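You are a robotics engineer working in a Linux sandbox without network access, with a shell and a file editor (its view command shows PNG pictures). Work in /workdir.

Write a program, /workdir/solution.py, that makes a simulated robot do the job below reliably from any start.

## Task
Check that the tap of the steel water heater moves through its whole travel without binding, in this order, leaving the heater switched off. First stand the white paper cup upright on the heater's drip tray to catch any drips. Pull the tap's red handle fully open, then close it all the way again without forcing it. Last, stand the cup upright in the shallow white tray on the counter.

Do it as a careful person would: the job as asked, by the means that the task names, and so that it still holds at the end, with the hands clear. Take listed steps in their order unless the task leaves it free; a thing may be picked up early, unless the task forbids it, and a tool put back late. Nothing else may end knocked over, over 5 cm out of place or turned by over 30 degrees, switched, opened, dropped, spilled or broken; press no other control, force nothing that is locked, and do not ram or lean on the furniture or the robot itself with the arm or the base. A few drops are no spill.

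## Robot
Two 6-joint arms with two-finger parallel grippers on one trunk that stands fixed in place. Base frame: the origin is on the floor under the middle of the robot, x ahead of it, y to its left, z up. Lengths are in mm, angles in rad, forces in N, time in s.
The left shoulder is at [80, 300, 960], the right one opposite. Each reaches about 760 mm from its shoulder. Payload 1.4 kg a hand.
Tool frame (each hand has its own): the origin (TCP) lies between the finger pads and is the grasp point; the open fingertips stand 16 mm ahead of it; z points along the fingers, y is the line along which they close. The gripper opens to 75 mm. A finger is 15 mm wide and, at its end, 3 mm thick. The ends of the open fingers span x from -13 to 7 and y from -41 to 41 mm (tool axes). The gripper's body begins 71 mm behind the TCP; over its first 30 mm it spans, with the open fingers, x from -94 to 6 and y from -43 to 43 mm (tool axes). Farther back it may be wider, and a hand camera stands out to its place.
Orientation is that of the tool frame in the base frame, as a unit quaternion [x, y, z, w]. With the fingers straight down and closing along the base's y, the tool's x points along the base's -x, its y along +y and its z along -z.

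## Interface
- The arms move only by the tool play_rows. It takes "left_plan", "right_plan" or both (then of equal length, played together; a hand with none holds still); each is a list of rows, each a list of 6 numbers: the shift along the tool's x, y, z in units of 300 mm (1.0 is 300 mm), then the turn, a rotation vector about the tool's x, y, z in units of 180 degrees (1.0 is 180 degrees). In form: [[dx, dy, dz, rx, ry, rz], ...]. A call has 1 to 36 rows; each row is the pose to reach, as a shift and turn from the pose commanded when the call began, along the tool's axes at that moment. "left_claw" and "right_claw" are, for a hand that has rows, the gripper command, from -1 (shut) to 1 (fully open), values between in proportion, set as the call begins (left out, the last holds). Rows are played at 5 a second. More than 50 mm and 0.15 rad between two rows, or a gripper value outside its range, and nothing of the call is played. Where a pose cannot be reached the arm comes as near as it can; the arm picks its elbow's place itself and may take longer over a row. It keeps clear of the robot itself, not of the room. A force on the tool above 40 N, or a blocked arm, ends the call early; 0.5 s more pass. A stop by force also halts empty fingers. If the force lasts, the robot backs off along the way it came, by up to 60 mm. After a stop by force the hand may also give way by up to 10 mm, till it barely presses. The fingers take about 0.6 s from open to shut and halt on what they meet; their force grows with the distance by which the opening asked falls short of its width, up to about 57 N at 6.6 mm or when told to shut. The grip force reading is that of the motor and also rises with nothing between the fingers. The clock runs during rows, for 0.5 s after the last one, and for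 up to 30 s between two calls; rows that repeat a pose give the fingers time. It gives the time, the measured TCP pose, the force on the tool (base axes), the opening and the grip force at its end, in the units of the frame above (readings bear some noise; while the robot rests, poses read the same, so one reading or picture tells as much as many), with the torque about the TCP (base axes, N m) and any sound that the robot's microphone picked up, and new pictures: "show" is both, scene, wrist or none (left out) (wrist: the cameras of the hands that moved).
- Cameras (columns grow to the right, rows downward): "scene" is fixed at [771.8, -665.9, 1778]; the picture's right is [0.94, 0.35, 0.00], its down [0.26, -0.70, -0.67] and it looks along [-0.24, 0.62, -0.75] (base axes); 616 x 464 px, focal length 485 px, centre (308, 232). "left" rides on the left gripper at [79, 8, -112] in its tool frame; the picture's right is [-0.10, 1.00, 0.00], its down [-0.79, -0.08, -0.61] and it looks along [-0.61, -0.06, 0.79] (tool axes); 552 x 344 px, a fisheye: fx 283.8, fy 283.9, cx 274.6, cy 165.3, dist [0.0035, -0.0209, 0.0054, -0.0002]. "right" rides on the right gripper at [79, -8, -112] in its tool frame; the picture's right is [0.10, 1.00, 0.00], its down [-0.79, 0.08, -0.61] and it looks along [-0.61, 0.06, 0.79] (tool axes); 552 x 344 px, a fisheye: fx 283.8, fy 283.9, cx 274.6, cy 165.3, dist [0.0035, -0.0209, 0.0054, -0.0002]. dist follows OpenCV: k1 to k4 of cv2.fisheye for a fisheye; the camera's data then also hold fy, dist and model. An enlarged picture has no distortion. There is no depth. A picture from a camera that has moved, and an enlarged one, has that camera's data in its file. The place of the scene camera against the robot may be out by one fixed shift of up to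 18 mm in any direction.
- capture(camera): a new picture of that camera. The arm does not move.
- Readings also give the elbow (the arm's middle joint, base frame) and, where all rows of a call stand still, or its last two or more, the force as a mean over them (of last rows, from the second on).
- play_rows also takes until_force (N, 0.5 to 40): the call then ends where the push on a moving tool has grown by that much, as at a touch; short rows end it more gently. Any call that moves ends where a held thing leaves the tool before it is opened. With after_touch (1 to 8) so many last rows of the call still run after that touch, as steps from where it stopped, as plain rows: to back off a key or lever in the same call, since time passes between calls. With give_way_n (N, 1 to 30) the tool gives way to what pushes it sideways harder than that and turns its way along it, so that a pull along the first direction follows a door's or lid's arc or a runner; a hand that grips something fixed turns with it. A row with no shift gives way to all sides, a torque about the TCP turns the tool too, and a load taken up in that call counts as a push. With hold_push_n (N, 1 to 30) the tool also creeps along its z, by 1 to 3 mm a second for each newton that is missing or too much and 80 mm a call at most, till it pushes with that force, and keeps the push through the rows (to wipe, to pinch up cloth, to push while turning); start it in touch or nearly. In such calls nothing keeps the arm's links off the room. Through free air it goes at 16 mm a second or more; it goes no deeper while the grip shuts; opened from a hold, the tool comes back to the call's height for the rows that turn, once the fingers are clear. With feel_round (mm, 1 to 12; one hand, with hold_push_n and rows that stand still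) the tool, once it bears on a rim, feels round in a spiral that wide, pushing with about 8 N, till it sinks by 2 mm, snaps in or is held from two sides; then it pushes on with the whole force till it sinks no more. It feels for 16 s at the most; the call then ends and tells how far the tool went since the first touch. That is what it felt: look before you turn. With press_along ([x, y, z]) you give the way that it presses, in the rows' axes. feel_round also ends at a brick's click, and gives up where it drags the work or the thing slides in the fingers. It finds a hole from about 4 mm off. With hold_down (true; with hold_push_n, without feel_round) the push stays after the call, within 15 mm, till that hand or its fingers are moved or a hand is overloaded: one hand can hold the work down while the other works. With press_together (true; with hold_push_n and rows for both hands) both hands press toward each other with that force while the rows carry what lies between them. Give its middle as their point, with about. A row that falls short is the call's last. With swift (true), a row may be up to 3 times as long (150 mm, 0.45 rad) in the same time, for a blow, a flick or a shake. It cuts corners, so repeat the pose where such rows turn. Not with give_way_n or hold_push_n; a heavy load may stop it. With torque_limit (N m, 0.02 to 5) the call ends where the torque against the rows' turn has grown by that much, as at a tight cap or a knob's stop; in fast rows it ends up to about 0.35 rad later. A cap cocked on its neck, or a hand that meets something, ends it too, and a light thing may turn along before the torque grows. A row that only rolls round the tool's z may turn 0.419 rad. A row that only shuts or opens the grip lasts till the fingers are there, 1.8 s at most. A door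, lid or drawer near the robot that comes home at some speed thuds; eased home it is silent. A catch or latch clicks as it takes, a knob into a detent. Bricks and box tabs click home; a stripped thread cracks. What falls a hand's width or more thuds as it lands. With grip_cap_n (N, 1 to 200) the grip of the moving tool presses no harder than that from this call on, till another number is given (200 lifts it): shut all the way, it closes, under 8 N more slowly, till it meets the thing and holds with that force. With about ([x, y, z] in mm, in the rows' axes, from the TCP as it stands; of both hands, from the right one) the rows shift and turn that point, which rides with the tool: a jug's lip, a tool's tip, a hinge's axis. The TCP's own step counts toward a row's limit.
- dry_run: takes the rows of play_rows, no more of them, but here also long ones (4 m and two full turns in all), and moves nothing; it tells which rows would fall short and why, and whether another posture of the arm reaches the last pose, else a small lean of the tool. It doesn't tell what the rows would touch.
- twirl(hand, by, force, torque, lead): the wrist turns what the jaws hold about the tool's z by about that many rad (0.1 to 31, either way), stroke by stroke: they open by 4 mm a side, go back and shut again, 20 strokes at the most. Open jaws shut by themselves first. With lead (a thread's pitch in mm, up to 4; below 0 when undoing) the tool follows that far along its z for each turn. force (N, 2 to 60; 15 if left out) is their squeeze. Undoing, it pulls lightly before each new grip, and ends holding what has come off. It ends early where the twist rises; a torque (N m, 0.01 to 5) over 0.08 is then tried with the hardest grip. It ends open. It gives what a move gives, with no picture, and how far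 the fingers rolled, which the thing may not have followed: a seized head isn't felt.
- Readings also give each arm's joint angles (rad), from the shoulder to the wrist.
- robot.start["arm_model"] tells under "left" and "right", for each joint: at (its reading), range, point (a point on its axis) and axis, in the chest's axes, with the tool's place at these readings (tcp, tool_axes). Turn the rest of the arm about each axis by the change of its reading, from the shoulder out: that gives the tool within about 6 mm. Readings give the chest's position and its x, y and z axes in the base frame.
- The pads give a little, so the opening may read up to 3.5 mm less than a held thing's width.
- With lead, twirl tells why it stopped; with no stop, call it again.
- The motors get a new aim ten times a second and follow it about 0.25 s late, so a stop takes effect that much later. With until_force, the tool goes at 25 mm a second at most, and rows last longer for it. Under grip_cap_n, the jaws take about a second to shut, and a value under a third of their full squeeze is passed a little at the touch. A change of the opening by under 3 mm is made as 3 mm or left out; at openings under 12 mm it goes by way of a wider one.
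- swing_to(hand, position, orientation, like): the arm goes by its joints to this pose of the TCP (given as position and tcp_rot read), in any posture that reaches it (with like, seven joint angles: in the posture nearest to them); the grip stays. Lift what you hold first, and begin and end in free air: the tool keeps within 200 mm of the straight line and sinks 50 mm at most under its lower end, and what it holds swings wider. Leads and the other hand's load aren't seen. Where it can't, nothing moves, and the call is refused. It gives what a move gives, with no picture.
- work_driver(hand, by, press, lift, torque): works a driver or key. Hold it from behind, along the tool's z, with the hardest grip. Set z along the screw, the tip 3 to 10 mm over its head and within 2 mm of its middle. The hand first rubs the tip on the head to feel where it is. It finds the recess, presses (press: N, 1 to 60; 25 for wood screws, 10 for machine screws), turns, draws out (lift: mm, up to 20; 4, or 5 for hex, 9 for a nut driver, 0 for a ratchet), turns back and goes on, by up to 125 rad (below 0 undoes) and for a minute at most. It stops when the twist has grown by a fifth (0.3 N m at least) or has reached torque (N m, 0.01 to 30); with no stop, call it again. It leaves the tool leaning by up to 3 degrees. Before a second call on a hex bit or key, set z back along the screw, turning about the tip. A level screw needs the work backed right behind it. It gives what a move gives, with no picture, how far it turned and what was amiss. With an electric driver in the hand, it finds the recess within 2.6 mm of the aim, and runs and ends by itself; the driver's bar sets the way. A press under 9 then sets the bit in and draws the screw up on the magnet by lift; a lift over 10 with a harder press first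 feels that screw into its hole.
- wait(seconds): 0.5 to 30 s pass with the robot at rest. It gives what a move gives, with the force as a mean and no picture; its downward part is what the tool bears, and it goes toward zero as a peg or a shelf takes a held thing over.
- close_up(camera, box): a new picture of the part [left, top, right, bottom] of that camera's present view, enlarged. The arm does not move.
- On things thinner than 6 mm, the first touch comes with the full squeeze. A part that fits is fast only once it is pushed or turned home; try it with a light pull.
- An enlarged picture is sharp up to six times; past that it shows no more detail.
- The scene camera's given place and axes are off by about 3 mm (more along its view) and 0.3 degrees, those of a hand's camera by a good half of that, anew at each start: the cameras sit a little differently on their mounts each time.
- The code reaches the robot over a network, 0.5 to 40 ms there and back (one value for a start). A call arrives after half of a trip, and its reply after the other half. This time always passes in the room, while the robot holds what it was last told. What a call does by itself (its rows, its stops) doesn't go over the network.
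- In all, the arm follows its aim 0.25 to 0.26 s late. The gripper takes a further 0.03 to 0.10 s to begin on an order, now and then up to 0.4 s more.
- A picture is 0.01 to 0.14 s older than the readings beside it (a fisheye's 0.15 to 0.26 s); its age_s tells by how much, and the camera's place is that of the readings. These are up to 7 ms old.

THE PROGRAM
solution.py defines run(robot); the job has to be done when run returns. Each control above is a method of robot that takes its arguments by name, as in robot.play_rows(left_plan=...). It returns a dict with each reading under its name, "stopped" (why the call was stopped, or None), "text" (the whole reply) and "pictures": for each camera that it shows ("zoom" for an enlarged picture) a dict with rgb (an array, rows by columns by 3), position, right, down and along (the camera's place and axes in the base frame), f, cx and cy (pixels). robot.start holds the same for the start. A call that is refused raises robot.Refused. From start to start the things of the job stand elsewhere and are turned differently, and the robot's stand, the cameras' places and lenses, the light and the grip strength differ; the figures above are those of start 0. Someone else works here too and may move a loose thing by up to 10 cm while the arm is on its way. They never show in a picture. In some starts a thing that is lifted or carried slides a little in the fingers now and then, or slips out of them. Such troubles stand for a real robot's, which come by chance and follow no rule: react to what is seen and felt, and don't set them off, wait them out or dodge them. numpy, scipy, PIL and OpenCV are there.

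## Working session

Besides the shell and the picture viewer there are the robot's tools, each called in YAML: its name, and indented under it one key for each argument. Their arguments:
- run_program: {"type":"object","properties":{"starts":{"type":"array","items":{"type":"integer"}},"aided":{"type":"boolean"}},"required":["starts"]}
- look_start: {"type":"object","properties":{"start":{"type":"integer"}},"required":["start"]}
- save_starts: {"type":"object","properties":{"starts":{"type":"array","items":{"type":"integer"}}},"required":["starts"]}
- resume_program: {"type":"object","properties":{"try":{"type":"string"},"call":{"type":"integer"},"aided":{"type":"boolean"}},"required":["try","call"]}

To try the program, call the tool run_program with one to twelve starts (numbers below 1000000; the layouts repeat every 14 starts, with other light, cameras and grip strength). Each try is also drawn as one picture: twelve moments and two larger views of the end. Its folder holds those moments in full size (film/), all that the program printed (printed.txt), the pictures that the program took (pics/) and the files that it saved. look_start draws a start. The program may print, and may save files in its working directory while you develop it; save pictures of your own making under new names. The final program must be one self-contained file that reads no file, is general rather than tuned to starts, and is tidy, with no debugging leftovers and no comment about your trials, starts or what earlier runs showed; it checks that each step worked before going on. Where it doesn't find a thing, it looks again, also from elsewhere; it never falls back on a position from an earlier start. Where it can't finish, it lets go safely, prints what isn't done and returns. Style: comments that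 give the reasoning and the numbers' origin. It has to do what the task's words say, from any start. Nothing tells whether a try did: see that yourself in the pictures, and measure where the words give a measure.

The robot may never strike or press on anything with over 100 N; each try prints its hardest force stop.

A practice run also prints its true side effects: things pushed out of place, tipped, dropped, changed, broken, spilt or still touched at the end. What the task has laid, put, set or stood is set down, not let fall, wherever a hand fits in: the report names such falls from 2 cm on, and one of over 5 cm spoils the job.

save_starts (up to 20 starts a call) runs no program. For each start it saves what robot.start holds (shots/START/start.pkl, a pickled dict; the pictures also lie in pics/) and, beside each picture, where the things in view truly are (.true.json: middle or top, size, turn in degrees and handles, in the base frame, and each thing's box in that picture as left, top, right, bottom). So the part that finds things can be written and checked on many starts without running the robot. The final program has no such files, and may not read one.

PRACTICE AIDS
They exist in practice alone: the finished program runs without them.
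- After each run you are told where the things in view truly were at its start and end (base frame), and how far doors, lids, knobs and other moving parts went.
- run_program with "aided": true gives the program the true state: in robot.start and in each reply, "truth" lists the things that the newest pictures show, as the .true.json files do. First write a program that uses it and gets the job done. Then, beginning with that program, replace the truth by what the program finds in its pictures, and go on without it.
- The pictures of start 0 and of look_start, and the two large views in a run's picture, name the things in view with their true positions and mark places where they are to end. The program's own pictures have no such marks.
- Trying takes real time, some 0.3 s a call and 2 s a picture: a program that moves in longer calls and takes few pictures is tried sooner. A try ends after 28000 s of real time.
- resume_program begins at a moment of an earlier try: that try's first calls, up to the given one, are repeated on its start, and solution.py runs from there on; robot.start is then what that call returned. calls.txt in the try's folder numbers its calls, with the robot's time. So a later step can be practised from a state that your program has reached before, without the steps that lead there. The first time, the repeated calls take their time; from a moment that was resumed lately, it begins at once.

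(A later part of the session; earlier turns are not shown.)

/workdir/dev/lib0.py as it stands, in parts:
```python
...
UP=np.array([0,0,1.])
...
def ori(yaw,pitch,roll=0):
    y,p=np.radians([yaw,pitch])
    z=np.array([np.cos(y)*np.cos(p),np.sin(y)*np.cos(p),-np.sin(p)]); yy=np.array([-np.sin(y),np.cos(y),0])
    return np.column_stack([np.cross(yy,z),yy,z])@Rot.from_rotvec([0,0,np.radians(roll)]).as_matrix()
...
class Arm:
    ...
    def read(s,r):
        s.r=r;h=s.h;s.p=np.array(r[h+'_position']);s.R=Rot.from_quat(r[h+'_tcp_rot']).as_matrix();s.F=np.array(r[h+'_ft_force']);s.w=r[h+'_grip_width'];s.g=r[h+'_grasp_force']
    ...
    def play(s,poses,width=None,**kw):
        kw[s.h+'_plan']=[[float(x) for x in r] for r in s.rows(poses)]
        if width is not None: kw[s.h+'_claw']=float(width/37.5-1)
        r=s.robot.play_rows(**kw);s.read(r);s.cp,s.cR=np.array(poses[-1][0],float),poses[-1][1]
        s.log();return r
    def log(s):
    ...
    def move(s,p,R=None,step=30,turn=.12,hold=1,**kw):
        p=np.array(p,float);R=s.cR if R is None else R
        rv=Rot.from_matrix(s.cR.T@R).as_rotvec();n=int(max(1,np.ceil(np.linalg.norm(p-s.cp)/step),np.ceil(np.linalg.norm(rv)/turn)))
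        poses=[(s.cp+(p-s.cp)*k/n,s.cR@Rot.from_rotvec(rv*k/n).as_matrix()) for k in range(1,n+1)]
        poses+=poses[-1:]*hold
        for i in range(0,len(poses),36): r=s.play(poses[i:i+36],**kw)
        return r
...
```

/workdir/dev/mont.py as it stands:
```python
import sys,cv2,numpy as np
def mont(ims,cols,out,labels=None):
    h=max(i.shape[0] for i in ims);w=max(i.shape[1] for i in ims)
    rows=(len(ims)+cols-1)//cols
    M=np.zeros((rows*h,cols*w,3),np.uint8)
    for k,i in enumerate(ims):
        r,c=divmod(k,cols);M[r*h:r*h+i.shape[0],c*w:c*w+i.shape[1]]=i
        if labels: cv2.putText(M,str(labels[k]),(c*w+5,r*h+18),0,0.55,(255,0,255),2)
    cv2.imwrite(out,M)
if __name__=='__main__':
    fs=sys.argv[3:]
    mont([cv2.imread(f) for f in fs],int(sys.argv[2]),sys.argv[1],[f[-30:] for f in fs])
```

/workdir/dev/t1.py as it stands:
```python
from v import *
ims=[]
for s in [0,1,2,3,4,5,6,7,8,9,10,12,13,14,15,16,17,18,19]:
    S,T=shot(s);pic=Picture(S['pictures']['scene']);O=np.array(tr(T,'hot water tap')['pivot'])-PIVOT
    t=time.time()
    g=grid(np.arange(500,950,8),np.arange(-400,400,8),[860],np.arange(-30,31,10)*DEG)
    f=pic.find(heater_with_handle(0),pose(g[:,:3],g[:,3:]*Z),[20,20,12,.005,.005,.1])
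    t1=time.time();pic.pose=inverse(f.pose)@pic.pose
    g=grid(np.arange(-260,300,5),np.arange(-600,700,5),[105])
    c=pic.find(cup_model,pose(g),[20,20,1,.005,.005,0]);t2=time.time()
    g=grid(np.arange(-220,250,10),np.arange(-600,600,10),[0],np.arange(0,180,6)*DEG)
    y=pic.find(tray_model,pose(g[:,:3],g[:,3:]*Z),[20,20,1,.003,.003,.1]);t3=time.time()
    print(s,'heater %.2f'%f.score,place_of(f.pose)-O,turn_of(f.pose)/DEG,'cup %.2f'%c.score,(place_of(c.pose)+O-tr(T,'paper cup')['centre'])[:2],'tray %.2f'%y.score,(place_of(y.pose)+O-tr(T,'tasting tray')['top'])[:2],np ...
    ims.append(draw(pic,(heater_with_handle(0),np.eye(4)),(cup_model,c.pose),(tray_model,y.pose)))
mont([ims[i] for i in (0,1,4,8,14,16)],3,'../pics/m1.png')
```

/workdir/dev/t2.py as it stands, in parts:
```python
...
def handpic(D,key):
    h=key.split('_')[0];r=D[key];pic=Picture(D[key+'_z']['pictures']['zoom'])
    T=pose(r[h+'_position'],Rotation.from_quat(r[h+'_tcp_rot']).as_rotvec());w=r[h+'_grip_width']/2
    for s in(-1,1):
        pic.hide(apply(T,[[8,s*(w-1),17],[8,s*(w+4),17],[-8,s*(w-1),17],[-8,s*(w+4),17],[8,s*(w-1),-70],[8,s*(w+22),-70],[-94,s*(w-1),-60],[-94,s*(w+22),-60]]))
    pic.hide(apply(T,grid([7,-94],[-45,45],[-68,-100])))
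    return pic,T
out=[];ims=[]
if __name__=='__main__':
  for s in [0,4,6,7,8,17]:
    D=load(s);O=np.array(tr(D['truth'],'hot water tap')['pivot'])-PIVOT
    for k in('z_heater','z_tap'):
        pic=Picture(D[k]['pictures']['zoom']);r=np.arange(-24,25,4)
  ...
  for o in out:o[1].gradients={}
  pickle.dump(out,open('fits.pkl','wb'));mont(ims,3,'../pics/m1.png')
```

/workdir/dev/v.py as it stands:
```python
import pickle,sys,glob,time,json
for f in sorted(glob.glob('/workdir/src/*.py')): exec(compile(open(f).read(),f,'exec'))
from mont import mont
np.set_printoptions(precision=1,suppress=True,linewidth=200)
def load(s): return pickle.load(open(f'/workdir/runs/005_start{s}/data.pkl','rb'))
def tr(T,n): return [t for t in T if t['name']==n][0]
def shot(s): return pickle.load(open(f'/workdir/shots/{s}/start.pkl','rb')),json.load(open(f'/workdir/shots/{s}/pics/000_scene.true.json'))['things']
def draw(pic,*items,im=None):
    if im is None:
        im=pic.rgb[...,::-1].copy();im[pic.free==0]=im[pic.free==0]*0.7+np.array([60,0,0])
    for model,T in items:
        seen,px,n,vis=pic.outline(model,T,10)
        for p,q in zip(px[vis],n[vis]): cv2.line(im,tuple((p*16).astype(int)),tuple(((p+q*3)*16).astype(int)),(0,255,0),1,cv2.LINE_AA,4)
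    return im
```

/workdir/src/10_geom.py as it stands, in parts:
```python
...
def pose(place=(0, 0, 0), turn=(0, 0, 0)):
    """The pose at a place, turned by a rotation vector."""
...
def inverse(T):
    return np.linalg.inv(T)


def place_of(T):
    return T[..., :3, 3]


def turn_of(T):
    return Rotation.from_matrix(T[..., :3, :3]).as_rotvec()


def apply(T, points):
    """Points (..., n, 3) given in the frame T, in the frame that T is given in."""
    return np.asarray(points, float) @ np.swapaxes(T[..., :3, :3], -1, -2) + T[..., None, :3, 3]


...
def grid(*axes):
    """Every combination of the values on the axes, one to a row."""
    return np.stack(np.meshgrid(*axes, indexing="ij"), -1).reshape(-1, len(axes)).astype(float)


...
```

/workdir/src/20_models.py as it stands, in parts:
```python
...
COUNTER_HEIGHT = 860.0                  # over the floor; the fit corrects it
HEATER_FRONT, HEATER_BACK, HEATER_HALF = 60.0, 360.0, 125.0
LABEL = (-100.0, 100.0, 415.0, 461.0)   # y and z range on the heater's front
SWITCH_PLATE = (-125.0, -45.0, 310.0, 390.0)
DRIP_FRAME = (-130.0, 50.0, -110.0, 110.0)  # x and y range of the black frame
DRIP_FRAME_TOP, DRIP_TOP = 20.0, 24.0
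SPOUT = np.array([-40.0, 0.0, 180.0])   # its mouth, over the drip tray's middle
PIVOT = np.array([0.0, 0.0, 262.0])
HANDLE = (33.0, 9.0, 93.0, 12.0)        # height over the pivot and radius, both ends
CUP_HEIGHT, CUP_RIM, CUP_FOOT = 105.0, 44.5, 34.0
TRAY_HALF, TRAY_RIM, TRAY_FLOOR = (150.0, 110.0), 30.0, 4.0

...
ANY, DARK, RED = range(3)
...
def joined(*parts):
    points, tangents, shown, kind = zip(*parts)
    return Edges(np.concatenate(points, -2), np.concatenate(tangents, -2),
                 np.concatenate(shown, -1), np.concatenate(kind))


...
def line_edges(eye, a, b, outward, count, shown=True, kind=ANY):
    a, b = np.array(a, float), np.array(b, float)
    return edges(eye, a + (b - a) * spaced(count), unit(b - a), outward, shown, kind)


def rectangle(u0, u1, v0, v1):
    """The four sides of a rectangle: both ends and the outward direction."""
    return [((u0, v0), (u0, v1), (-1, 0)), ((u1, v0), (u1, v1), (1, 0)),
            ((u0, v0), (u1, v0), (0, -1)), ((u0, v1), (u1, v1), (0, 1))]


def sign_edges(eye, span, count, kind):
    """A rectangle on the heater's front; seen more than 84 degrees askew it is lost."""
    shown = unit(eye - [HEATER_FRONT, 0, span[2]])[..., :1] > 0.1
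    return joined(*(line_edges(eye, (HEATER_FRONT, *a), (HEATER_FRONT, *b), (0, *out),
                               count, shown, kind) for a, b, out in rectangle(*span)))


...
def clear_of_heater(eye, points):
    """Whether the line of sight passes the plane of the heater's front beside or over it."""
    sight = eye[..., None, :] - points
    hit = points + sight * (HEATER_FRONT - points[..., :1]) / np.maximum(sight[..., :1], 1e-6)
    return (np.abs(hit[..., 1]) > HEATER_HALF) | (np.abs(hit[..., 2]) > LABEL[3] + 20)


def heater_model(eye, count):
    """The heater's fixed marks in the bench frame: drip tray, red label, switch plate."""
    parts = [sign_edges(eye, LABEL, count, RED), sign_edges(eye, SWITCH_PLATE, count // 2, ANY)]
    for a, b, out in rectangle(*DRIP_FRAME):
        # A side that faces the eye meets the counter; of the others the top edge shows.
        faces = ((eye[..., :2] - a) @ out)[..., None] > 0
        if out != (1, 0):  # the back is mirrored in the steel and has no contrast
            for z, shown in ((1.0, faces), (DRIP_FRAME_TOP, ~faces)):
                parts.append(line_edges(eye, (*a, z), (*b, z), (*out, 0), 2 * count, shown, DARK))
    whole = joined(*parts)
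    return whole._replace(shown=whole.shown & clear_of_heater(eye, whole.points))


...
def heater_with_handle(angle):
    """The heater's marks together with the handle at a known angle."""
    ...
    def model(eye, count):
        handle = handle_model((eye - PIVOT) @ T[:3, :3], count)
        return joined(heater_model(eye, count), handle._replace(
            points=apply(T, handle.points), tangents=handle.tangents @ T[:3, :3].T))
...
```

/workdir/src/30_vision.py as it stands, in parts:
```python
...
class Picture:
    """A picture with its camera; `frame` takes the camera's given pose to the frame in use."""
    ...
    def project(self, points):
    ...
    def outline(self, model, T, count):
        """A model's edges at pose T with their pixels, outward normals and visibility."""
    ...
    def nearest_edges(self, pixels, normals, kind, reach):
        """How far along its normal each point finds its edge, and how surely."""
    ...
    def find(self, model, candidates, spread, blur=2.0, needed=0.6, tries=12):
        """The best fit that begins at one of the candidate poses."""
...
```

View /workdir/pics/m1.png

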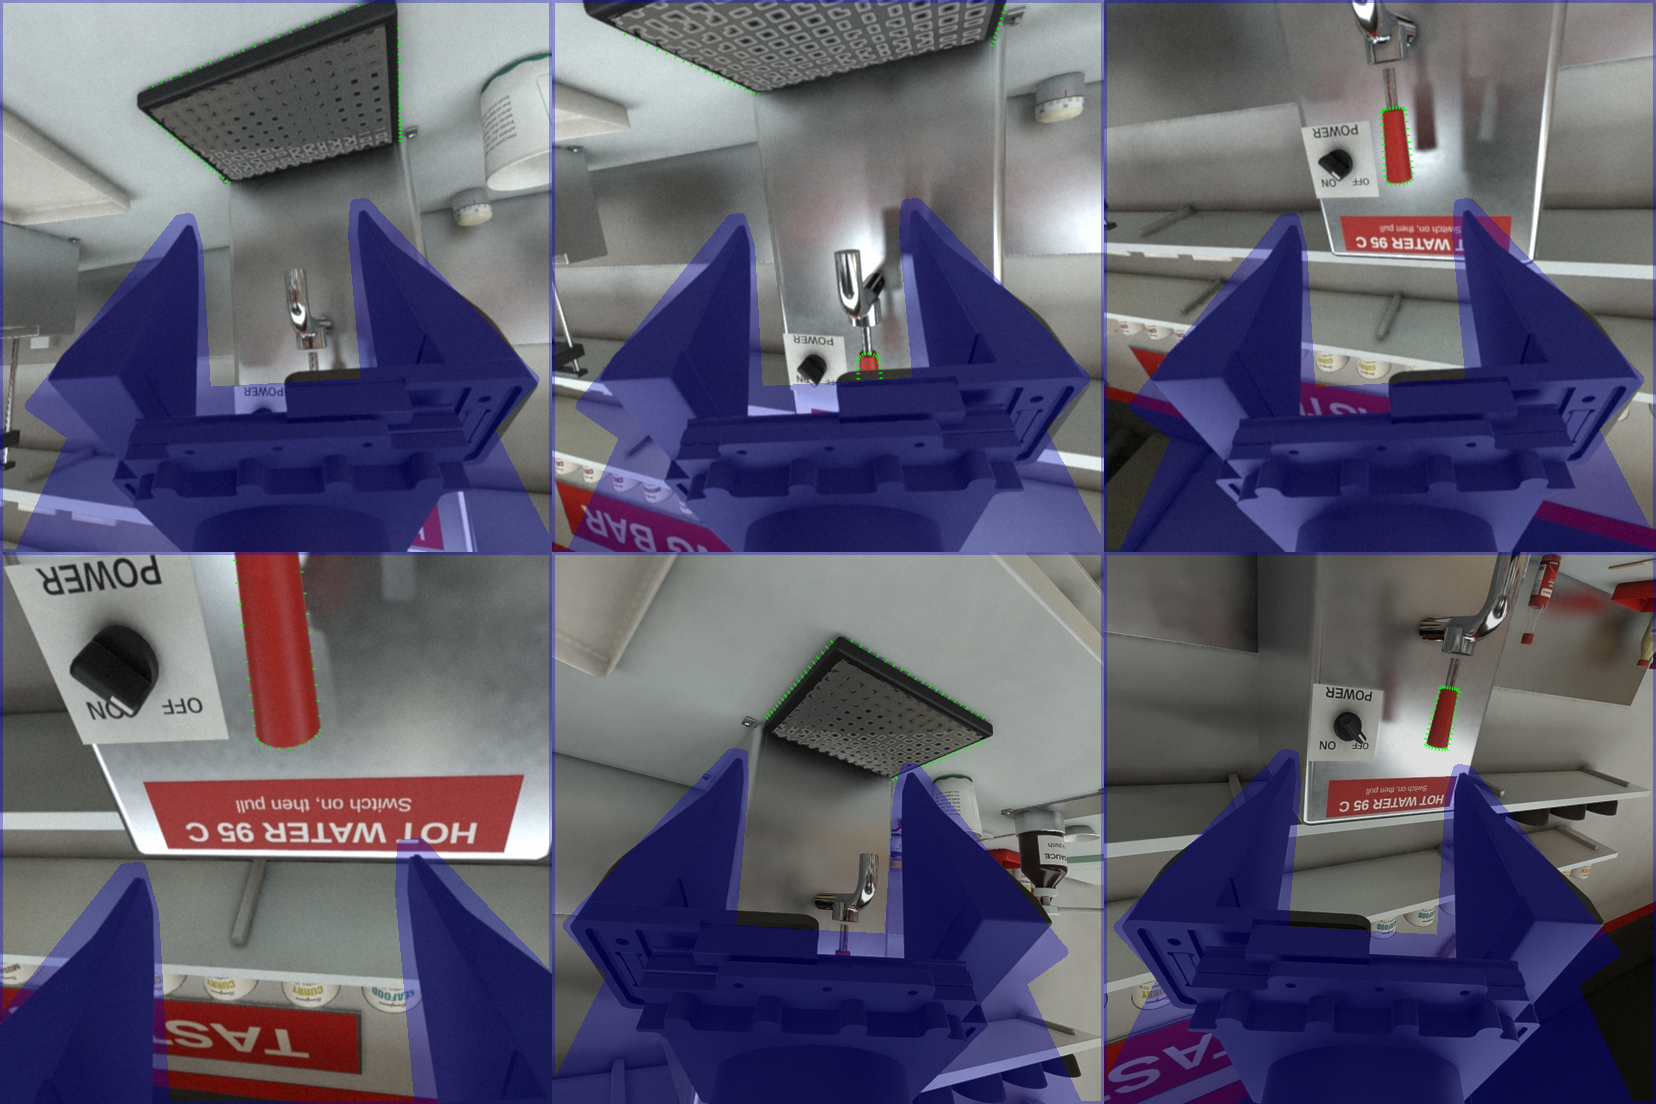

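```bash
cd /workdir/dev; sed -i 's/\[..., :1\] > 0.1$/[..., :1] < -0.1/' ../src/20_models.py; python3 t2.py > /dev/null; cat > ba.py <<'E'
import v
from v import *
def bundle(fits,names,model,iters=(6,4,3,2,2,2)):
    def get(): return np.concatenate([np.atleast_1d(getattr(v,n)) for n in names]).astype(float)
    def put(x):
        i=0
        for n in names:
            k=np.size(getattr(v,n));setattr(v,n,tuple(x[i:i+k]) if k>1 else x[i]);i+=k
    x0=get();Ts=[f[2] for f in fits];m=len(x0)
    for reach in iters:
        x=get();n=m+6*len(fits);H=np.zeros((n,n));b=np.zeros(n);H[:m,:m]+=np.eye(m)/4;b[:m]+=(x0-x)/4;sc=[]
        for i,(_,pic,_,sp) in enumerate(fits):
            put(x);T=Ts[i];seen,px,nr,vis=pic.outline(model(),T,16);gap,sure=pic.nearest_edges(px,nr,seen.kind,reach)
            J=np.zeros((len(px),n))
            for k in range(m):
                put(x+np.eye(m)[k]*.01);J[:,k]=((pic.outline(model(),T,16)[1]-px)*nr).sum(-1)*100
            put(x)
            for k in range(6):
                d=np.eye(6)[k]*1e-4;J[:,m+6*i+k]=((pic.project(apply(T@pose(d[:3],d[3:]),seen.points))-px)*nr).sum(-1)*1e4
                H[m+6*i+k,m+6*i+k]+=1/max(sp[k],1e-5)**2
            w=vis*sure/(1+(gap/(.5*reach))**2)**2;H+=(J.T*w)@J;b+=(J.T*w)@gap;sc.append((vis*sure*np.exp(-.5*(gap/1.5)**2)).sum()/vis.sum())
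        d=np.linalg.solve(H,b);put(x+d[:m])
        Ts=[T@pose(d[m+6*i:m+6*i+3],d[m+6*i+3:m+6*i+6]) for i,T in enumerate(Ts)]
        print(np.mean(sc).round(3),end=' ')
    print({n:np.round(getattr(v,n),1).tolist() for n in names});return Ts
if __name__=='__main__':
    fits=pickle.load(open('fits.pkl','rb'));print(len(fits))
    bundle(fits,['HEATER_FRONT','LABEL','SWITCH_PLATE','DRIP_FRAME','DRIP_FRAME_TOP','HANDLE'],lambda:v.heater_with_handle(0),(8,8,6,6,4,4,3,2,2,2))
E
python3 ba.py
```

```text
48
0.84 0.861 0.896 0.899 0.9 0.9 0.901 0.901 0.901 0.901 {'HEATER_FRONT': 60.0, 'LABEL': [-100.0, 100.0, 415.0, 461.0], 'SWITCH_PLATE': [-125.0, -45.0, 310.0, 390.0], 'DRIP_FRAME': [-127.3, 50.0, -116.2, 115.8], 'DRIP_FRAME_TOP': 22.7, 'HANDLE': [32.8, 8.2, 90.2, 11.3]}
```

```bash
cd /workdir/dev; python3 - <<'E'
f='../src/20_models.py';s=open(f).read()
s=s.replace('''    return (np.abs(hit[..., 1]) > HEATER_HALF) | (np.abs(hit[..., 2]) > LABEL[3] + 20)''','''    return ((eye[..., :1] < HEATER_FRONT) | (np.abs(hit[..., 1]) > HEATER_HALF)
            | (hit[..., 2] > HEATER_TOP))''')
s=s.replace("HEATER_FRONT, HEATER_BACK, HEATER_HALF = 60.0, 360.0, 125.0","HEATER_FRONT, HEATER_BACK, HEATER_HALF, HEATER_TOP = 60.0, 360.0, 125.0, 480.0")
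s=s.replace("(-130.0, 50.0, -110.0, 110.0)","(-130.0, 50.0, -115.0, 115.0)").replace("(33.0, 9.0, 93.0, 12.0)","(33.0, 8.5, 91.0, 11.5)")
open(f,'w').write(s)
E
python3 t2.py > /dev/null; python3 ba.py
```

```text
48
0.802 0.875 0.882 0.885 0.886 0.886 0.888 0.887 0.887 0.888 {'HEATER_FRONT': 60.1, 'LABEL': [-100.2, 100.0, 413.9, 463.3], 'SWITCH_PLATE': [-127.0, -44.3, 306.8, 389.6], 'DRIP_FRAME': [-128.9, 50.0, -118.7, 118.8], 'DRIP_FRAME_TOP': 17.9, 'HANDLE': [32.2, 8.6, 90.3, 11.5]}
```

```bash
cd /workdir/dev; python3 - <<'E'
f='../src/20_models.py';s=open(f).read()
s=s.replace("(-130.0, 50.0, -115.0, 115.0)","(-129.0, 50.0, -119.0, 119.0)").replace("(33.0, 8.5, 91.0, 11.5)","(32.0, 8.6, 90.0, 11.5)").replace("415.0, 461.0","414.0, 463.0").replace("(-125.0, -45.0, 310.0, 390.0)","(-127.0, -44.0, 307.0, 390.0)").replace("20.0, 24.0","18.0, 24.0")
s=s.replace("DRIP_FRAME_TOP, DRIP_TOP =","DRIP_GRID = (-125.0, 45.0, -108.0, 108.0)   # the same of the steel grid on it\nDRIP_FRAME_TOP, DRIP_TOP =")
s=s.replace("    whole = joined(*parts)","    parts += [line_edges(eye, (*a, DRIP_TOP), (*b, DRIP_TOP), -np.array([*out, 0]), count, True, DARK)\n              for a, b, out in rectangle(*DRIP_GRID)]\n    whole = joined(*parts)")
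open(f,'w').write(s)
E
python3 t2.py >/dev/null; python3 ba.py; python3 -c "
from v import *
F=pickle.load(open('fits.pkl','rb'))
ims=[]
for i in (2,40,24):
    _,pic,T,_=F[i];im=draw(pic,(heater_with_handle(0),T));u,w=pic.project(apply(T,[[-40,0,20]]))[0].astype(int);u=max(u,150);w=np.clip(w,110,im.shape[0]-110)
    ims.append(cv2.resize(im[w-110:w+110,u-150:u+150],None,fx=2,fy=2,interpolation=cv2.INTER_CUBIC))
mont(ims,3,'../pics/m1.png')
"
```

```text
48
0.783 0.828 0.832 0.833 0.835 0.835 0.835 0.834 0.834 0.833 {'HEATER_FRONT': 59.6, 'LABEL': [-99.4, 98.9, 413.0, 462.0], 'SWITCH_PLATE': [-126.0, -43.9, 306.8, 388.9], 'DRIP_FRAME': [-127.1, 50.0, -115.1, 116.4], 'DRIP_FRAME_TOP': 22.5, 'HANDLE': [32.3, 8.5, 89.9, 11.4]}
```

View /workdir/pics/m1.png

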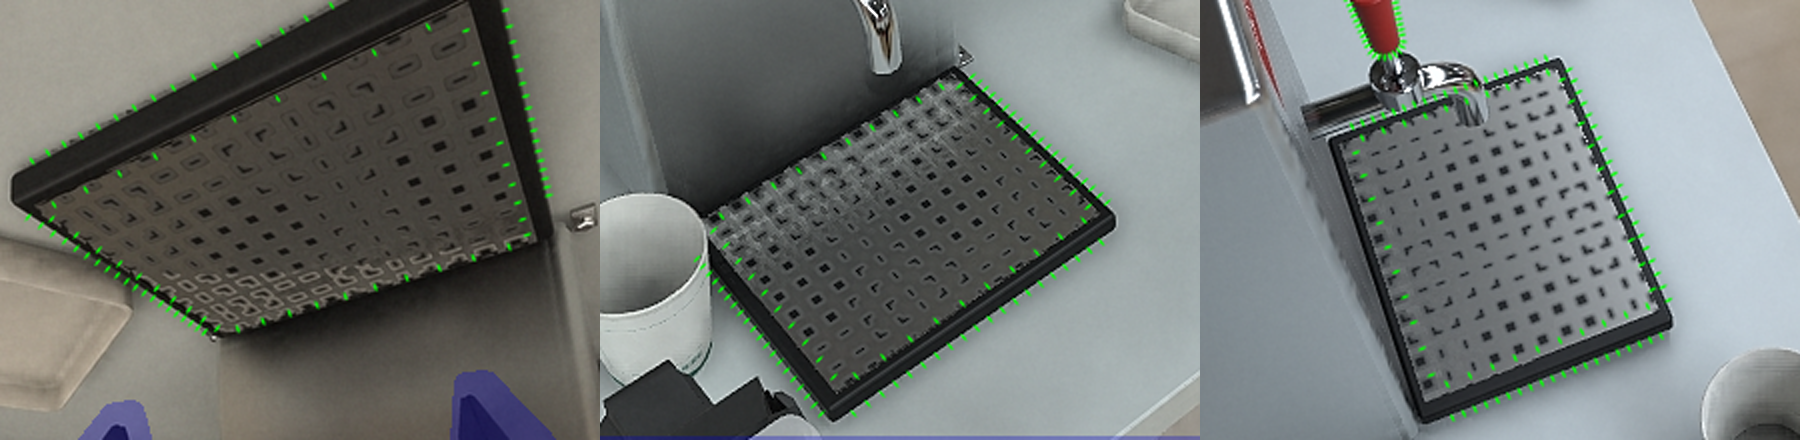

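```bash
cd /workdir/dev; python3 - <<'E'
f='../src/20_models.py';s=open(f).read()
s=s.replace("(-129.0, 50.0, -119.0, 119.0)","(-130.0, 50.0, -115.0, 115.0)").replace("(-125.0, 45.0, -108.0, 108.0)","(-122.0, 42.0, -107.0, 107.0)").replace("DRIP_FRAME_TOP, DRIP_TOP = 18.0, 24.0","DRIP_FRAME_TOP, DRIP_TOP = 21.0, 24.0\nFOOT=0.").replace("((1.0, faces)","((FOOT, faces)")
open(f,'w').write(s)
E
sed -i "s/'DRIP_FRAME_TOP','HANDLE'/'DRIP_FRAME_TOP','HANDLE','DRIP_GRID','FOOT'/" ba.py; python3 t2.py | grep -E '^(4|8)'; python3 ba.py; cat > t3.py <<'E'
from t2 import *
import v,ba
out=[];ims=[];tt=[]
for s in [0,4,6,7,8,17]:
    D=load(s);C=np.array(tr(D['truth'],'paper cup')['centre'])+[0,0,52]
    pic=Picture(D['z_cup']['pictures']['zoom']);r=np.arange(-24,25,3)
    f=pic.find(cup_model,pose(C+grid(r,r,r)),[20,20,20,.005,.005,0],needed=.3);print(s,'scene %.2f'%f.score,place_of(f.pose)-C)
    if f.score>.5: out.append(('h',pic,pose(C),[15,15,15,.005,.005,0]));out[-1]=('h',pic,f.pose,[1,1,1,.005,.005,0])
    y=tr(D['truth'],'tasting tray');Yp=np.array(y['top'])-[0,0,4];pic=Picture(D['z_tray']['pictures']['zoom'])
    f=pic.find(tray_model,pose(Yp+grid(r,r,r),Z*y['yaw']*DEG),[20,20,20,.005,.005,.02]);print(s,'tray %.2f'%f.score,place_of(f.pose)-Yp)
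    O=np.array(tr(D['truth'],'hot water tap')['pivot'])-PIVOT
    for k in('z_heater','z_drip','z_tap'):
      pic=Picture(D[k]['pictures']['zoom']);f=pic.find(heater_with_handle(0),pose(O+grid(r,r,r)),[20,20,20,.005,.005,.005],needed=.3);print(s,k,'%.2f'%f.score,place_of(f.pose)-O)
    for k in('left_cupfar','left_cupnear'):
        pic,T=handpic(D,k);a=np.arange(-18,18.1,.75)*DEG
        try:C=np.array(tr(D[k]['truth'],'paper cup')['centre'])+[0,0,52]
        except: continue
        g=grid([0],[0],[-25,-12,0,12,25],a,a,[-3*DEG,0,3*DEG])
        f=pic.find(cup_model,pic.pose@pose(g[:,:3],g[:,3:])@inverse(pic.pose)@pose(C),[20,20,20,.06,.06,0],blur=3,needed=.4,tries=25)
        print(s,k,'%.2f'%f.score,'dp',C-place_of(f.pose),f.pose[:3,2]/DEG)
        if f.score>.5: out.append(('h',pic,f.pose,[20,20,20,.1,.1,0]))
        if s in(0,8,17): ims.append(draw(pic,(cup_model,f.pose))[:400])
ba.bundle(out,['CUP_RIM','CUP_FOOT'],lambda:v.cup_model)
mont(ims,3,'../pics/m1.png')
E
python3 t3.py
```

```text
4 left_drip 0.76 dp [ -0.3   1.1 -19.7] tool rot [ 0.7  4.7 -3.2]
4 left_low 0.62 dp [  5.   -0.1 -24.2] tool rot [ 1.4  5.  -2.9]
4 left_tapfar 0.87 dp [  6.6  -0.9 -26.8] tool rot [ 1.7  4.7 -3.1]
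4 left_tapnear 0.83 dp [ 18.   -1.9 -25.4] tool rot [ 2.   4.5 -0.7]
4 right_drip 0.78 dp [-0.9  4.3 -9.2] tool rot [ 2.1  1.1 -1.8]
4 right_tapfar 0.89 dp [ 0.1  3.7 -9.4] tool rot [ 1.1  1.3 -1.9]
8 left_drip 0.76 dp [-6.6 -5.5 -1.5] tool rot [ 1.  -3.4  1.5]
8 left_low 0.64 dp [-7.6 -2.   5.6] tool rot [ 1.6 -2.7  1.8]
8 left_tapfar 0.88 dp [-12.9  -3.5   7.8] tool rot [ 1.5 -2.8  2.3]
8 left_tapnear 0.92 dp [-14.4  -0.1   7.7] tool rot [ 1.5 -3.1  2.1]
8 right_drip 0.69 dp [ -4.7  -0.6 -11.6] tool rot [ 1.   1.7 -2.8]
8 right_tapfar 0.84 dp [-1.3  1.3 -8.9] tool rot [ 0.4  1.2 -3.1]
48
0.793 0.825 0.843 0.847 0.849 0.849 0.849 0.849 0.848 0.848 {'HEATER_FRONT': 59.3, 'LABEL': [-98.9, 98.7, 413.1, 461.9], 'SWITCH_PLATE': [-125.4, -43.7, 307.4, 389.1], 'DRIP_FRAME': [-128.0, 50.0, -117.6, 117.6], 'DRIP_FRAME_TOP': 21.9, 'HANDLE': [33.0, 8.5, 90.4, 11.4], 'DRIP_GRID': [-121.3, 52.2, -109.0, 108.8], 'FOOT': 6.9}
0 scene 0.64 [ 14.7 -27.   31.5]
0 tray 0.96 [ 4.2 11.2 -7.7]
0 z_heater 0.72 [ 7.9  1.2 12.7]
0 z_drip 0.69 [ 8.7 -1.6 16.2]
0 z_tap 0.90 [ 5.7 10.4  3.2]
0 left_cupfar 0.83 dp [12.3  4.9 14.6] [ 3.2 -1.6 57.2]
0 left_cupnear 0.74 dp [ 3.7  3.9 14.1] [ 2.5 -1.6 57.2]
4 scene 0.34 [-0.6 10.2 -8.4]
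4 tray 0.89 [  1.   -0.2 -13.1]
4 z_heater 0.78 [-1.8 -4.9  0.7]
4 z_drip 0.69 [-2.  -7.9  3.3]
4 z_tap 0.90 [-1.9 -1.  -1.9]
4 left_cupfar 0.69 dp [  4.5  -7.7 -34.8] [-4.7 -4.3 56.9]
4 left_cupnear 0.71 dp [-15.5 -11.1 -24.2] [-6.1 -2.8 56.9]
6 scene 0.53 [-2.  -2.  11.3]
6 tray 0.82 [ 22.3 -22.9 -16.5]
6 z_heater 0.71 [ 17.  -13.8  -6.2]
6 z_drip 0.63 [10.8 -4.3  2.2]
6 z_tap 0.88 [ 14.9 -13.8  -6. ]
6 left_cupfar 0.76 dp [7.6 5.2 7.9] [ 1.6 -0.9 57.3]
6 left_cupnear 0.80 dp [5.4 5.8 7.6] [ 1.4 -0.2 57.3]
7 scene 0.62 [-5.  -3.4 17.9]
7 tray 0.94 [ -8.8 -21.8 -16.6]
7 z_heater 0.75 [-5.1  1.2 19. ]
7 z_drip 0.64 [-4.2  3.6 24.6]
7 z_tap 0.78 [-7.4 -9.9  2.2]
7 left_cupfar 0.79 dp [10.9  4.5  8.5] [ 1.6 -1.3 57.3]
7 left_cupnear 0.67 dp [7.4 5.2 7.8] [ 2.4 -1.  57.2]
8 scene 0.49 [ -5.8 -39.9  24.2]
8 tray 0.56 [14.2 -5.8 -7.8]
8 z_heater 0.75 [15.2 -5.   1.9]
8 z_drip 0.69 [ 10.3 -15.    9.3]
8 z_tap 0.91 [13.4 -4.5  1.9]
8 left_cupfar 0.75 dp [ 9.3 -5.6 13.1] [ 3.   1.  57.2]
8 left_cupnear 0.69 dp [ 3.8  3.  11.7] [ 2.7  0.9 57.2]
17 scene 0.53 [-2.5  3.  25.4]
17 tray 0.65 [ 17.9 -12.4  -3. ]
17 z_heater 0.68 [14.1  1.3  8.3]
17 z_drip 0.70 [ 0.4  8.4 33. ]
17 z_tap 0.83 [12.9 -3.   7.3]
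17 left_cupfar 0.88 dp [15.8 -5.3  8.3] [ 2.3 -0.1 57.3]
17 left_cupnear 0.73 dp [10.9  1.1  9.4] [ 1.8  0.  57.3]
0.692 0.711 0.719 0.718 0.717 0.718 {'CUP_RIM': 44.7, 'CUP_FOOT': 33.8}
```

View /workdir/pics/m1.png

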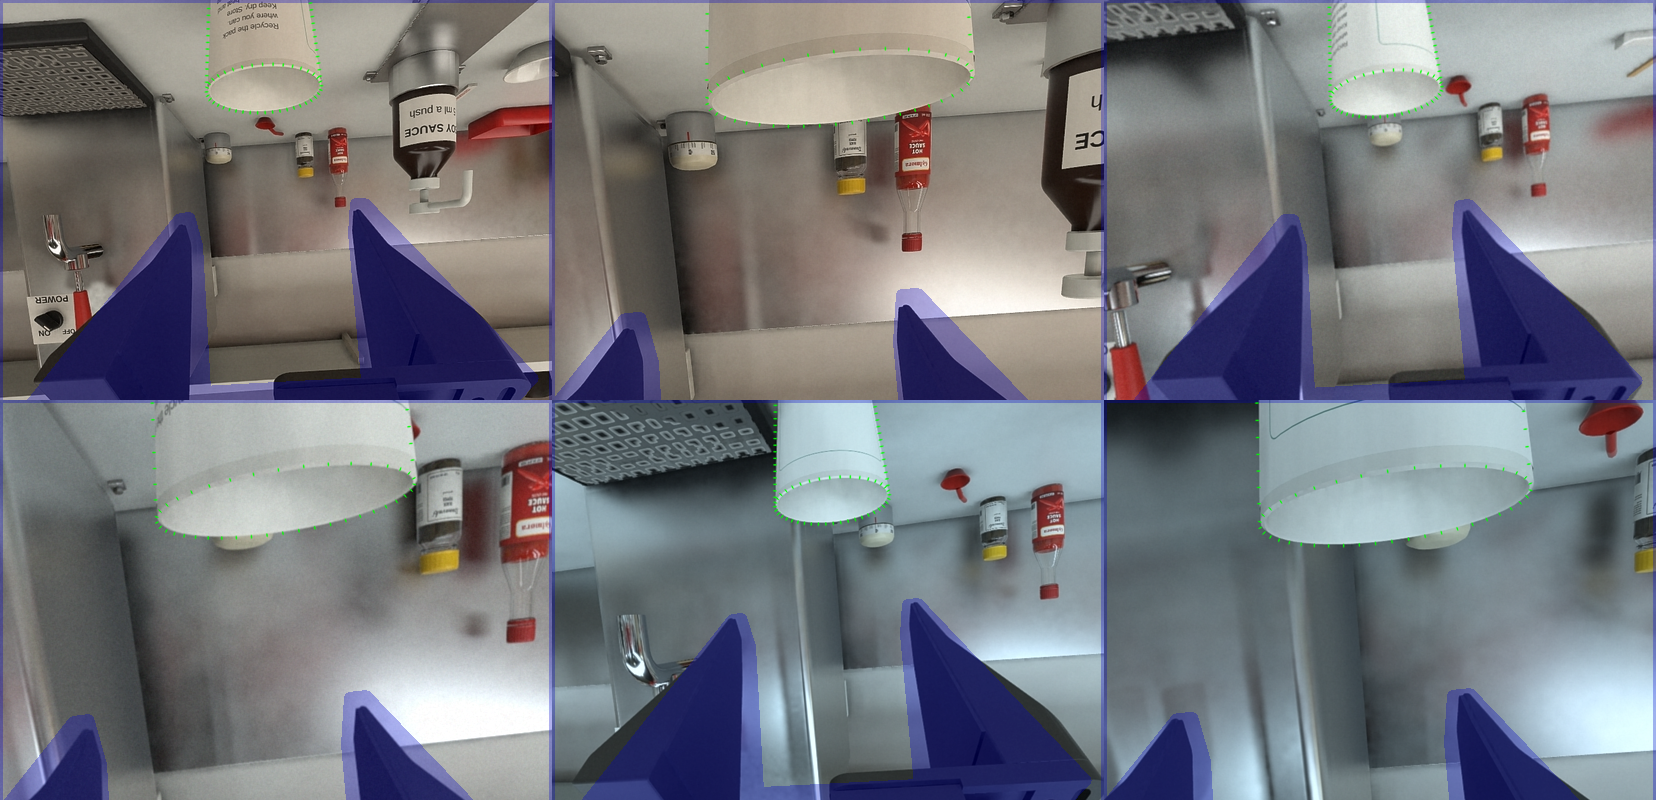

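```bash
cd /workdir/dev; python3 - <<'E'
f='../src/20_models.py';s=open(f).read()
s=s.replace("(-130.0, 50.0, -115.0, 115.0)","(-129.0, 60.0, -118.5, 118.5)").replace("(-122.0, 42.0, -107.0, 107.0)","(-122.0, 52.0, -110.0, 110.0)").replace("FOOT=0.","FOOT=5.").replace("105.0, 44.5, 34.0","105.0, 45.5, 34.5")
s=s.replace("TRAY_HALF, TRAY_RIM, TRAY_FLOOR = (150.0, 110.0)","TRAY_HALF, TRAY_RIM, TRAY_FLOOR = (148.0, 108.0)")
open(f,'w').write(s)
E
cat > ba2.py <<'E'
from t2 import *
import v
names=['HEATER_FRONT','LABEL','SWITCH_PLATE','DRIP_FRAME','DRIP_FRAME_TOP','HANDLE','DRIP_GRID','FOOT','CUP_RIM','CUP_FOOT','CUP_HEIGHT','TRAY_HALF']
def get(): return np.concatenate([np.atleast_1d(getattr(v,n)) for n in names]).astype(float)
def put(x):
    i=0
    for n in names:
        k=np.size(getattr(v,n));setattr(v,n,tuple(x[i:i+k]) if k>1 else x[i]);i+=k
HM=v.heater_with_handle(0)
groups=[]
for s in [0,4,6,7,8,17]:
    D=load(s);O=np.array(tr(D['truth'],'hot water tap')['pivot'])-PIVOT
    C=pose(np.array(tr(D['truth'],'paper cup')['centre'])+[0,0,52]-O);y=tr(D['truth'],'tasting tray');Yp=pose(np.array(y['top'])-[0,0,4]-O,Z*y['yaw']*DEG)
    P={k:Picture(D[k]['pictures']['zoom']) for k in('z_heater','z_drip','z_tap','z_cup','z_tray')};r=np.arange(-24,25,4)
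    f=P['z_heater'].find(HM,pose(O+grid(r,r,r)),[20,20,20,.005,.005,.005],needed=.3)
    obs=[(P[k],HM,np.eye(4)) for k in('z_heater','z_drip','z_tap')]+[(P['z_tray'],tray_model,Yp)]+([(P['z_cup'],cup_model,C)] if s!=4 else [])
    groups.append([f.pose,obs,pose(O),np.array([12,12,12,.005,.005,.005]),s,None])
    for k in('left_drip','left_low','left_tapfar','left_tapnear','right_drip','right_tapfar','left_cupfar','left_cupnear','left_survey'):
        pic,T=handpic(D,k);a=np.arange(-9,9.1,.75)*DEG
        if s==4 and 'cup' in k: continue
        g=grid([0],[0],[-25,-12,0,12,25],a,a,[-3*DEG,0,3*DEG]);c=pic.pose@pose(g[:,:3],g[:,3:])@inverse(pic.pose)@pose(O)
        if 'cup' in k or 'survey' in k: f=pic.find(cup_model,c@C,[20,20,20,.06,.06,.0],blur=3,needed=.3,tries=15);B=f.pose@inverse(C)
        else: f=pic.find(HM,c,[20,20,20,.06,.06,.06],blur=3,needed=.3,tries=15);B=f.pose
        if f.score>.5: groups.append([B,[(pic,cup_model,C)] if 'cup' in k or 'survey' in k else [(pic,HM,np.eye(4))],pose(O),np.array([50,50,50,.1,.1,.1]),(s,k),T])
x0=get();m=len(x0)
for reach in (14,14,9,9,6,6,4,4,3,3,2,2):
    x=get();n=m+6*len(groups);H=np.zeros((n,n));b=np.zeros(n);H[:m,:m]+=np.eye(m)/4;b[:m]+=(x0-x)/4;sc=[]
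    for i,(B,obs,B0,sp,_,_) in enumerate(groups):
        sl=slice(m+6*i,m+6*i+6);H[sl,sl]+=np.diag(1/sp**2);E=inverse(B)@B0;b[sl]+=np.r_[place_of(E),turn_of(E)]/sp**2
        for pic,model,L in obs:
            put(x);T=B@L;seen,px,nr,vis=pic.outline(model,T,16);gap,sure=pic.nearest_edges(px,nr,seen.kind,reach)
            J=np.zeros((len(px),m+6))
            for k in range(m):
                put(x+np.eye(m)[k]*.01);J[:,k]=((pic.outline(model,T,16)[1]-px)*nr).sum(-1)*100
            put(x)
            for k in range(6):
                d=np.eye(6)[k]*1e-4;J[:,m+k]=((pic.project(apply(B@pose(d[:3],d[3:])@L,seen.points))-px)*nr).sum(-1)*1e4
            w=vis*sure/(1+(gap/(.5*reach))**2)**2/reach;ix=np.r_[0:m,sl];H[np.ix_(ix,ix)]+=(J.T*w)@J;b[ix]+=(J.T*w)@gap;sc.append((vis*sure*np.exp(-.5*(gap/1.5)**2)).sum()/vis.sum())
    d=np.linalg.solve(H,b);put(x+d[:m])
    for i,g in enumerate(groups): g[0]=g[0]@pose(d[m+6*i:m+6*i+3],d[m+6*i+3:m+6*i+6])
    print(np.mean(sc).round(3),end=' ')
print({n:np.round(getattr(v,n),1).tolist() for n in names})
for B,obs,B0,sp,name,T in groups:
    if T is None: print(name,place_of(B)-place_of(B0),turn_of(B)/DEG)
    elif name[0] in(4,8): Tt=B0@inverse(B)@T;E=inverse(T)@Tt;print('  ',name,place_of(E),turn_of(E)/DEG)
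E
python3 ba2.py
```

```text
0.712 0.75 0.781 0.795 0.799 0.8 0.803 0.803 0.805 0.807 0.809 0.811 {'HEATER_FRONT': 59.6, 'LABEL': [-99.7, 99.7, 415.2, 464.5], 'SWITCH_PLATE': [-126.3, -44.0, 308.6, 391.0], 'DRIP_FRAME': [-129.8, 60.0, -118.9, 119.1], 'DRIP_FRAME_TOP': 20.8, 'HANDLE': [34.1, 8.6, 92.0, 11.5], 'DRIP_GRID': [-122.8, 51.5, -109.8, 110.2], 'FOOT': 6.7, 'CUP_RIM': 46.4, 'CUP_FOOT': 34.9, 'CUP_HEIGHT': 101.2, 'TRAY_HALF': [147.7, 108.1]}
0 [6.2 4.8 5.7] [-0.1 -0.3  0. ]
4 [-2.4 -6.9 -0.3] [ 0.1 -0.1 -0.1]
   (4, 'left_drip') [8.9 5.6 9.2] [ 1.   4.9 -3.3]
   (4, 'left_low') [16.1  8.1 16.3] [ 1.6  4.8 -3.2]
   (4, 'left_tapfar') [22.5  1.9 11.4] [ 1.6  4.9 -3. ]
   (4, 'left_tapnear') [26.   1.3 14.1] [ 2.   4.5 -0.6]
   (4, 'right_drip') [ 0.6 -0.4  2. ] [ 1.8  1.4 -1.7]
   (4, 'right_tapfar') [6.1 2.7 3.8] [ 0.9  1.5 -1.9]
   (4, 'left_survey') [ 8.6  7.9 20.8] [ 2.5  3.5 -2.4]
6 [11.1 -8.  -4.6] [ 0.2 -0.   0.4]
7 [-7.5 -6.4  2. ] [0.1 0.2 0.1]
8 [  8.5 -13.8   5.4] [ 0.2 -0.1 -0.2]
   (8, 'left_drip') [-1.4 -4.1 -8.7] [ 1.  -2.7  1.4]
   (8, 'left_low') [ -4.7  -4.  -11.7] [ 1.2 -2.6  1.9]
   (8, 'left_tapfar') [ -8.4  -7.4 -13. ] [ 1.4 -2.6  2.4]
   (8, 'left_tapnear') [-12.1  -2.9 -12.1] [ 1.4 -2.9  2.2]
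   (8, 'right_drip') [ 6.4 -3.   4.4] [ 0.7  1.9 -2.8]
   (8, 'right_tapfar') [ 5.8 -0.   2. ] [-0.1  1.4 -3.1]
   (8, 'left_cupfar') [ -2.   -7.2 -11.1] [-0.2 -3.4  0.7]
   (8, 'left_cupnear') [ -5.1   1.  -10.8] [-0.3 -3.   0.7]
   (8, 'left_survey') [ 1.9 -8.8  4.5] [ 0.6 -4.3  0.9]
17 [10.  -0.8  8.7] [-0.2 -0.1 -0.1]
```

```bash
cd /workdir; python3 - <<'E'
f='src/20_models.py';s=open(f).read()
s=s.replace("(-129.0, 60.0, -118.5, 118.5)","(-130.0, 60.0, -119.0, 119.0)").replace("(-122.0, 52.0,","(-123.0, 52.0,").replace("\nFOOT=5.","").replace("105.0, 45.5, 34.5","105.0, 46.2, 34.7")
s=s.replace("DRIP_FRAME_TOP, DRIP_TOP = 21.0, 24.0","DRIP_FRAME_FOOT, DRIP_FRAME_TOP, DRIP_TOP = 6.0, 21.0, 24.0").replace("((FOOT, faces)","((DRIP_FRAME_FOOT, faces)")
s=s.replace("414.0, 463.0","415.0, 465.0").replace("(-127.0, -44.0, 307.0, 390.0)","(-126.0, -44.0, 309.0, 391.0)").replace("(32.0, 8.6, 90.0, 11.5)","(34.0, 8.6, 92.0, 11.5)")
open(f,'w').write(s)
E
cat > dev/e4.py <<'E'
def run(robot):
    L,Rr=Arm(robot,'left'),Arm(robot,'right')
    a=Rr
    a.move([330,-300,990],ori(0,70));a.move([400,-300,1060],ori(0,40))
    def e(): return '%5.1f/%4.1f'%((a.p-a.cp)[2],(a.p-a.cp)[0])
    for x in (720,560):
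        p=np.array([x,-260,1020.]);R=ori(3,30);print('x',x)
        for step in (20,8,3,1.5):
            o=[]
            for k in range(3):
                a.move(p+UP*35,R);o.append('^'+e());a.move(p,R,step=step);o.append('v'+e())
            a.move(p,R,hold=10);o.append(e())
            print(' step',step,*o)
        o=[]
        for k in range(10): a.move(p-UP*2*k,R);o.append(e())
        print(' creep',*o);o=[]
        for amp in(8,16):
          for d in(35,-20,35,-20):
            a.move(p+UP*d,R);a.move(p,R,step=8);b=e();a.play([(p+UP*amp*(-1)**(k//2)*(1-k/12),R) for k in range(13)]);o.append(b+'>'+e())
        print(' dither',*o);o=[]
        for g in(1,.6):
            a.move(p+UP*35,R);a.move(p,R,step=8)
            for k in range(5):
                o.append('%.1f'%(a.p-p)[2]);a.move(a.cp+g*(p-a.p),R,step=2)
            o.append('|')
        print(' loop',*o)
E
sed 's/^        s.log();return r/        return r/' dev/lib0.py | cat - dev/e4.py > solution.py
```

```text
(no output)
```

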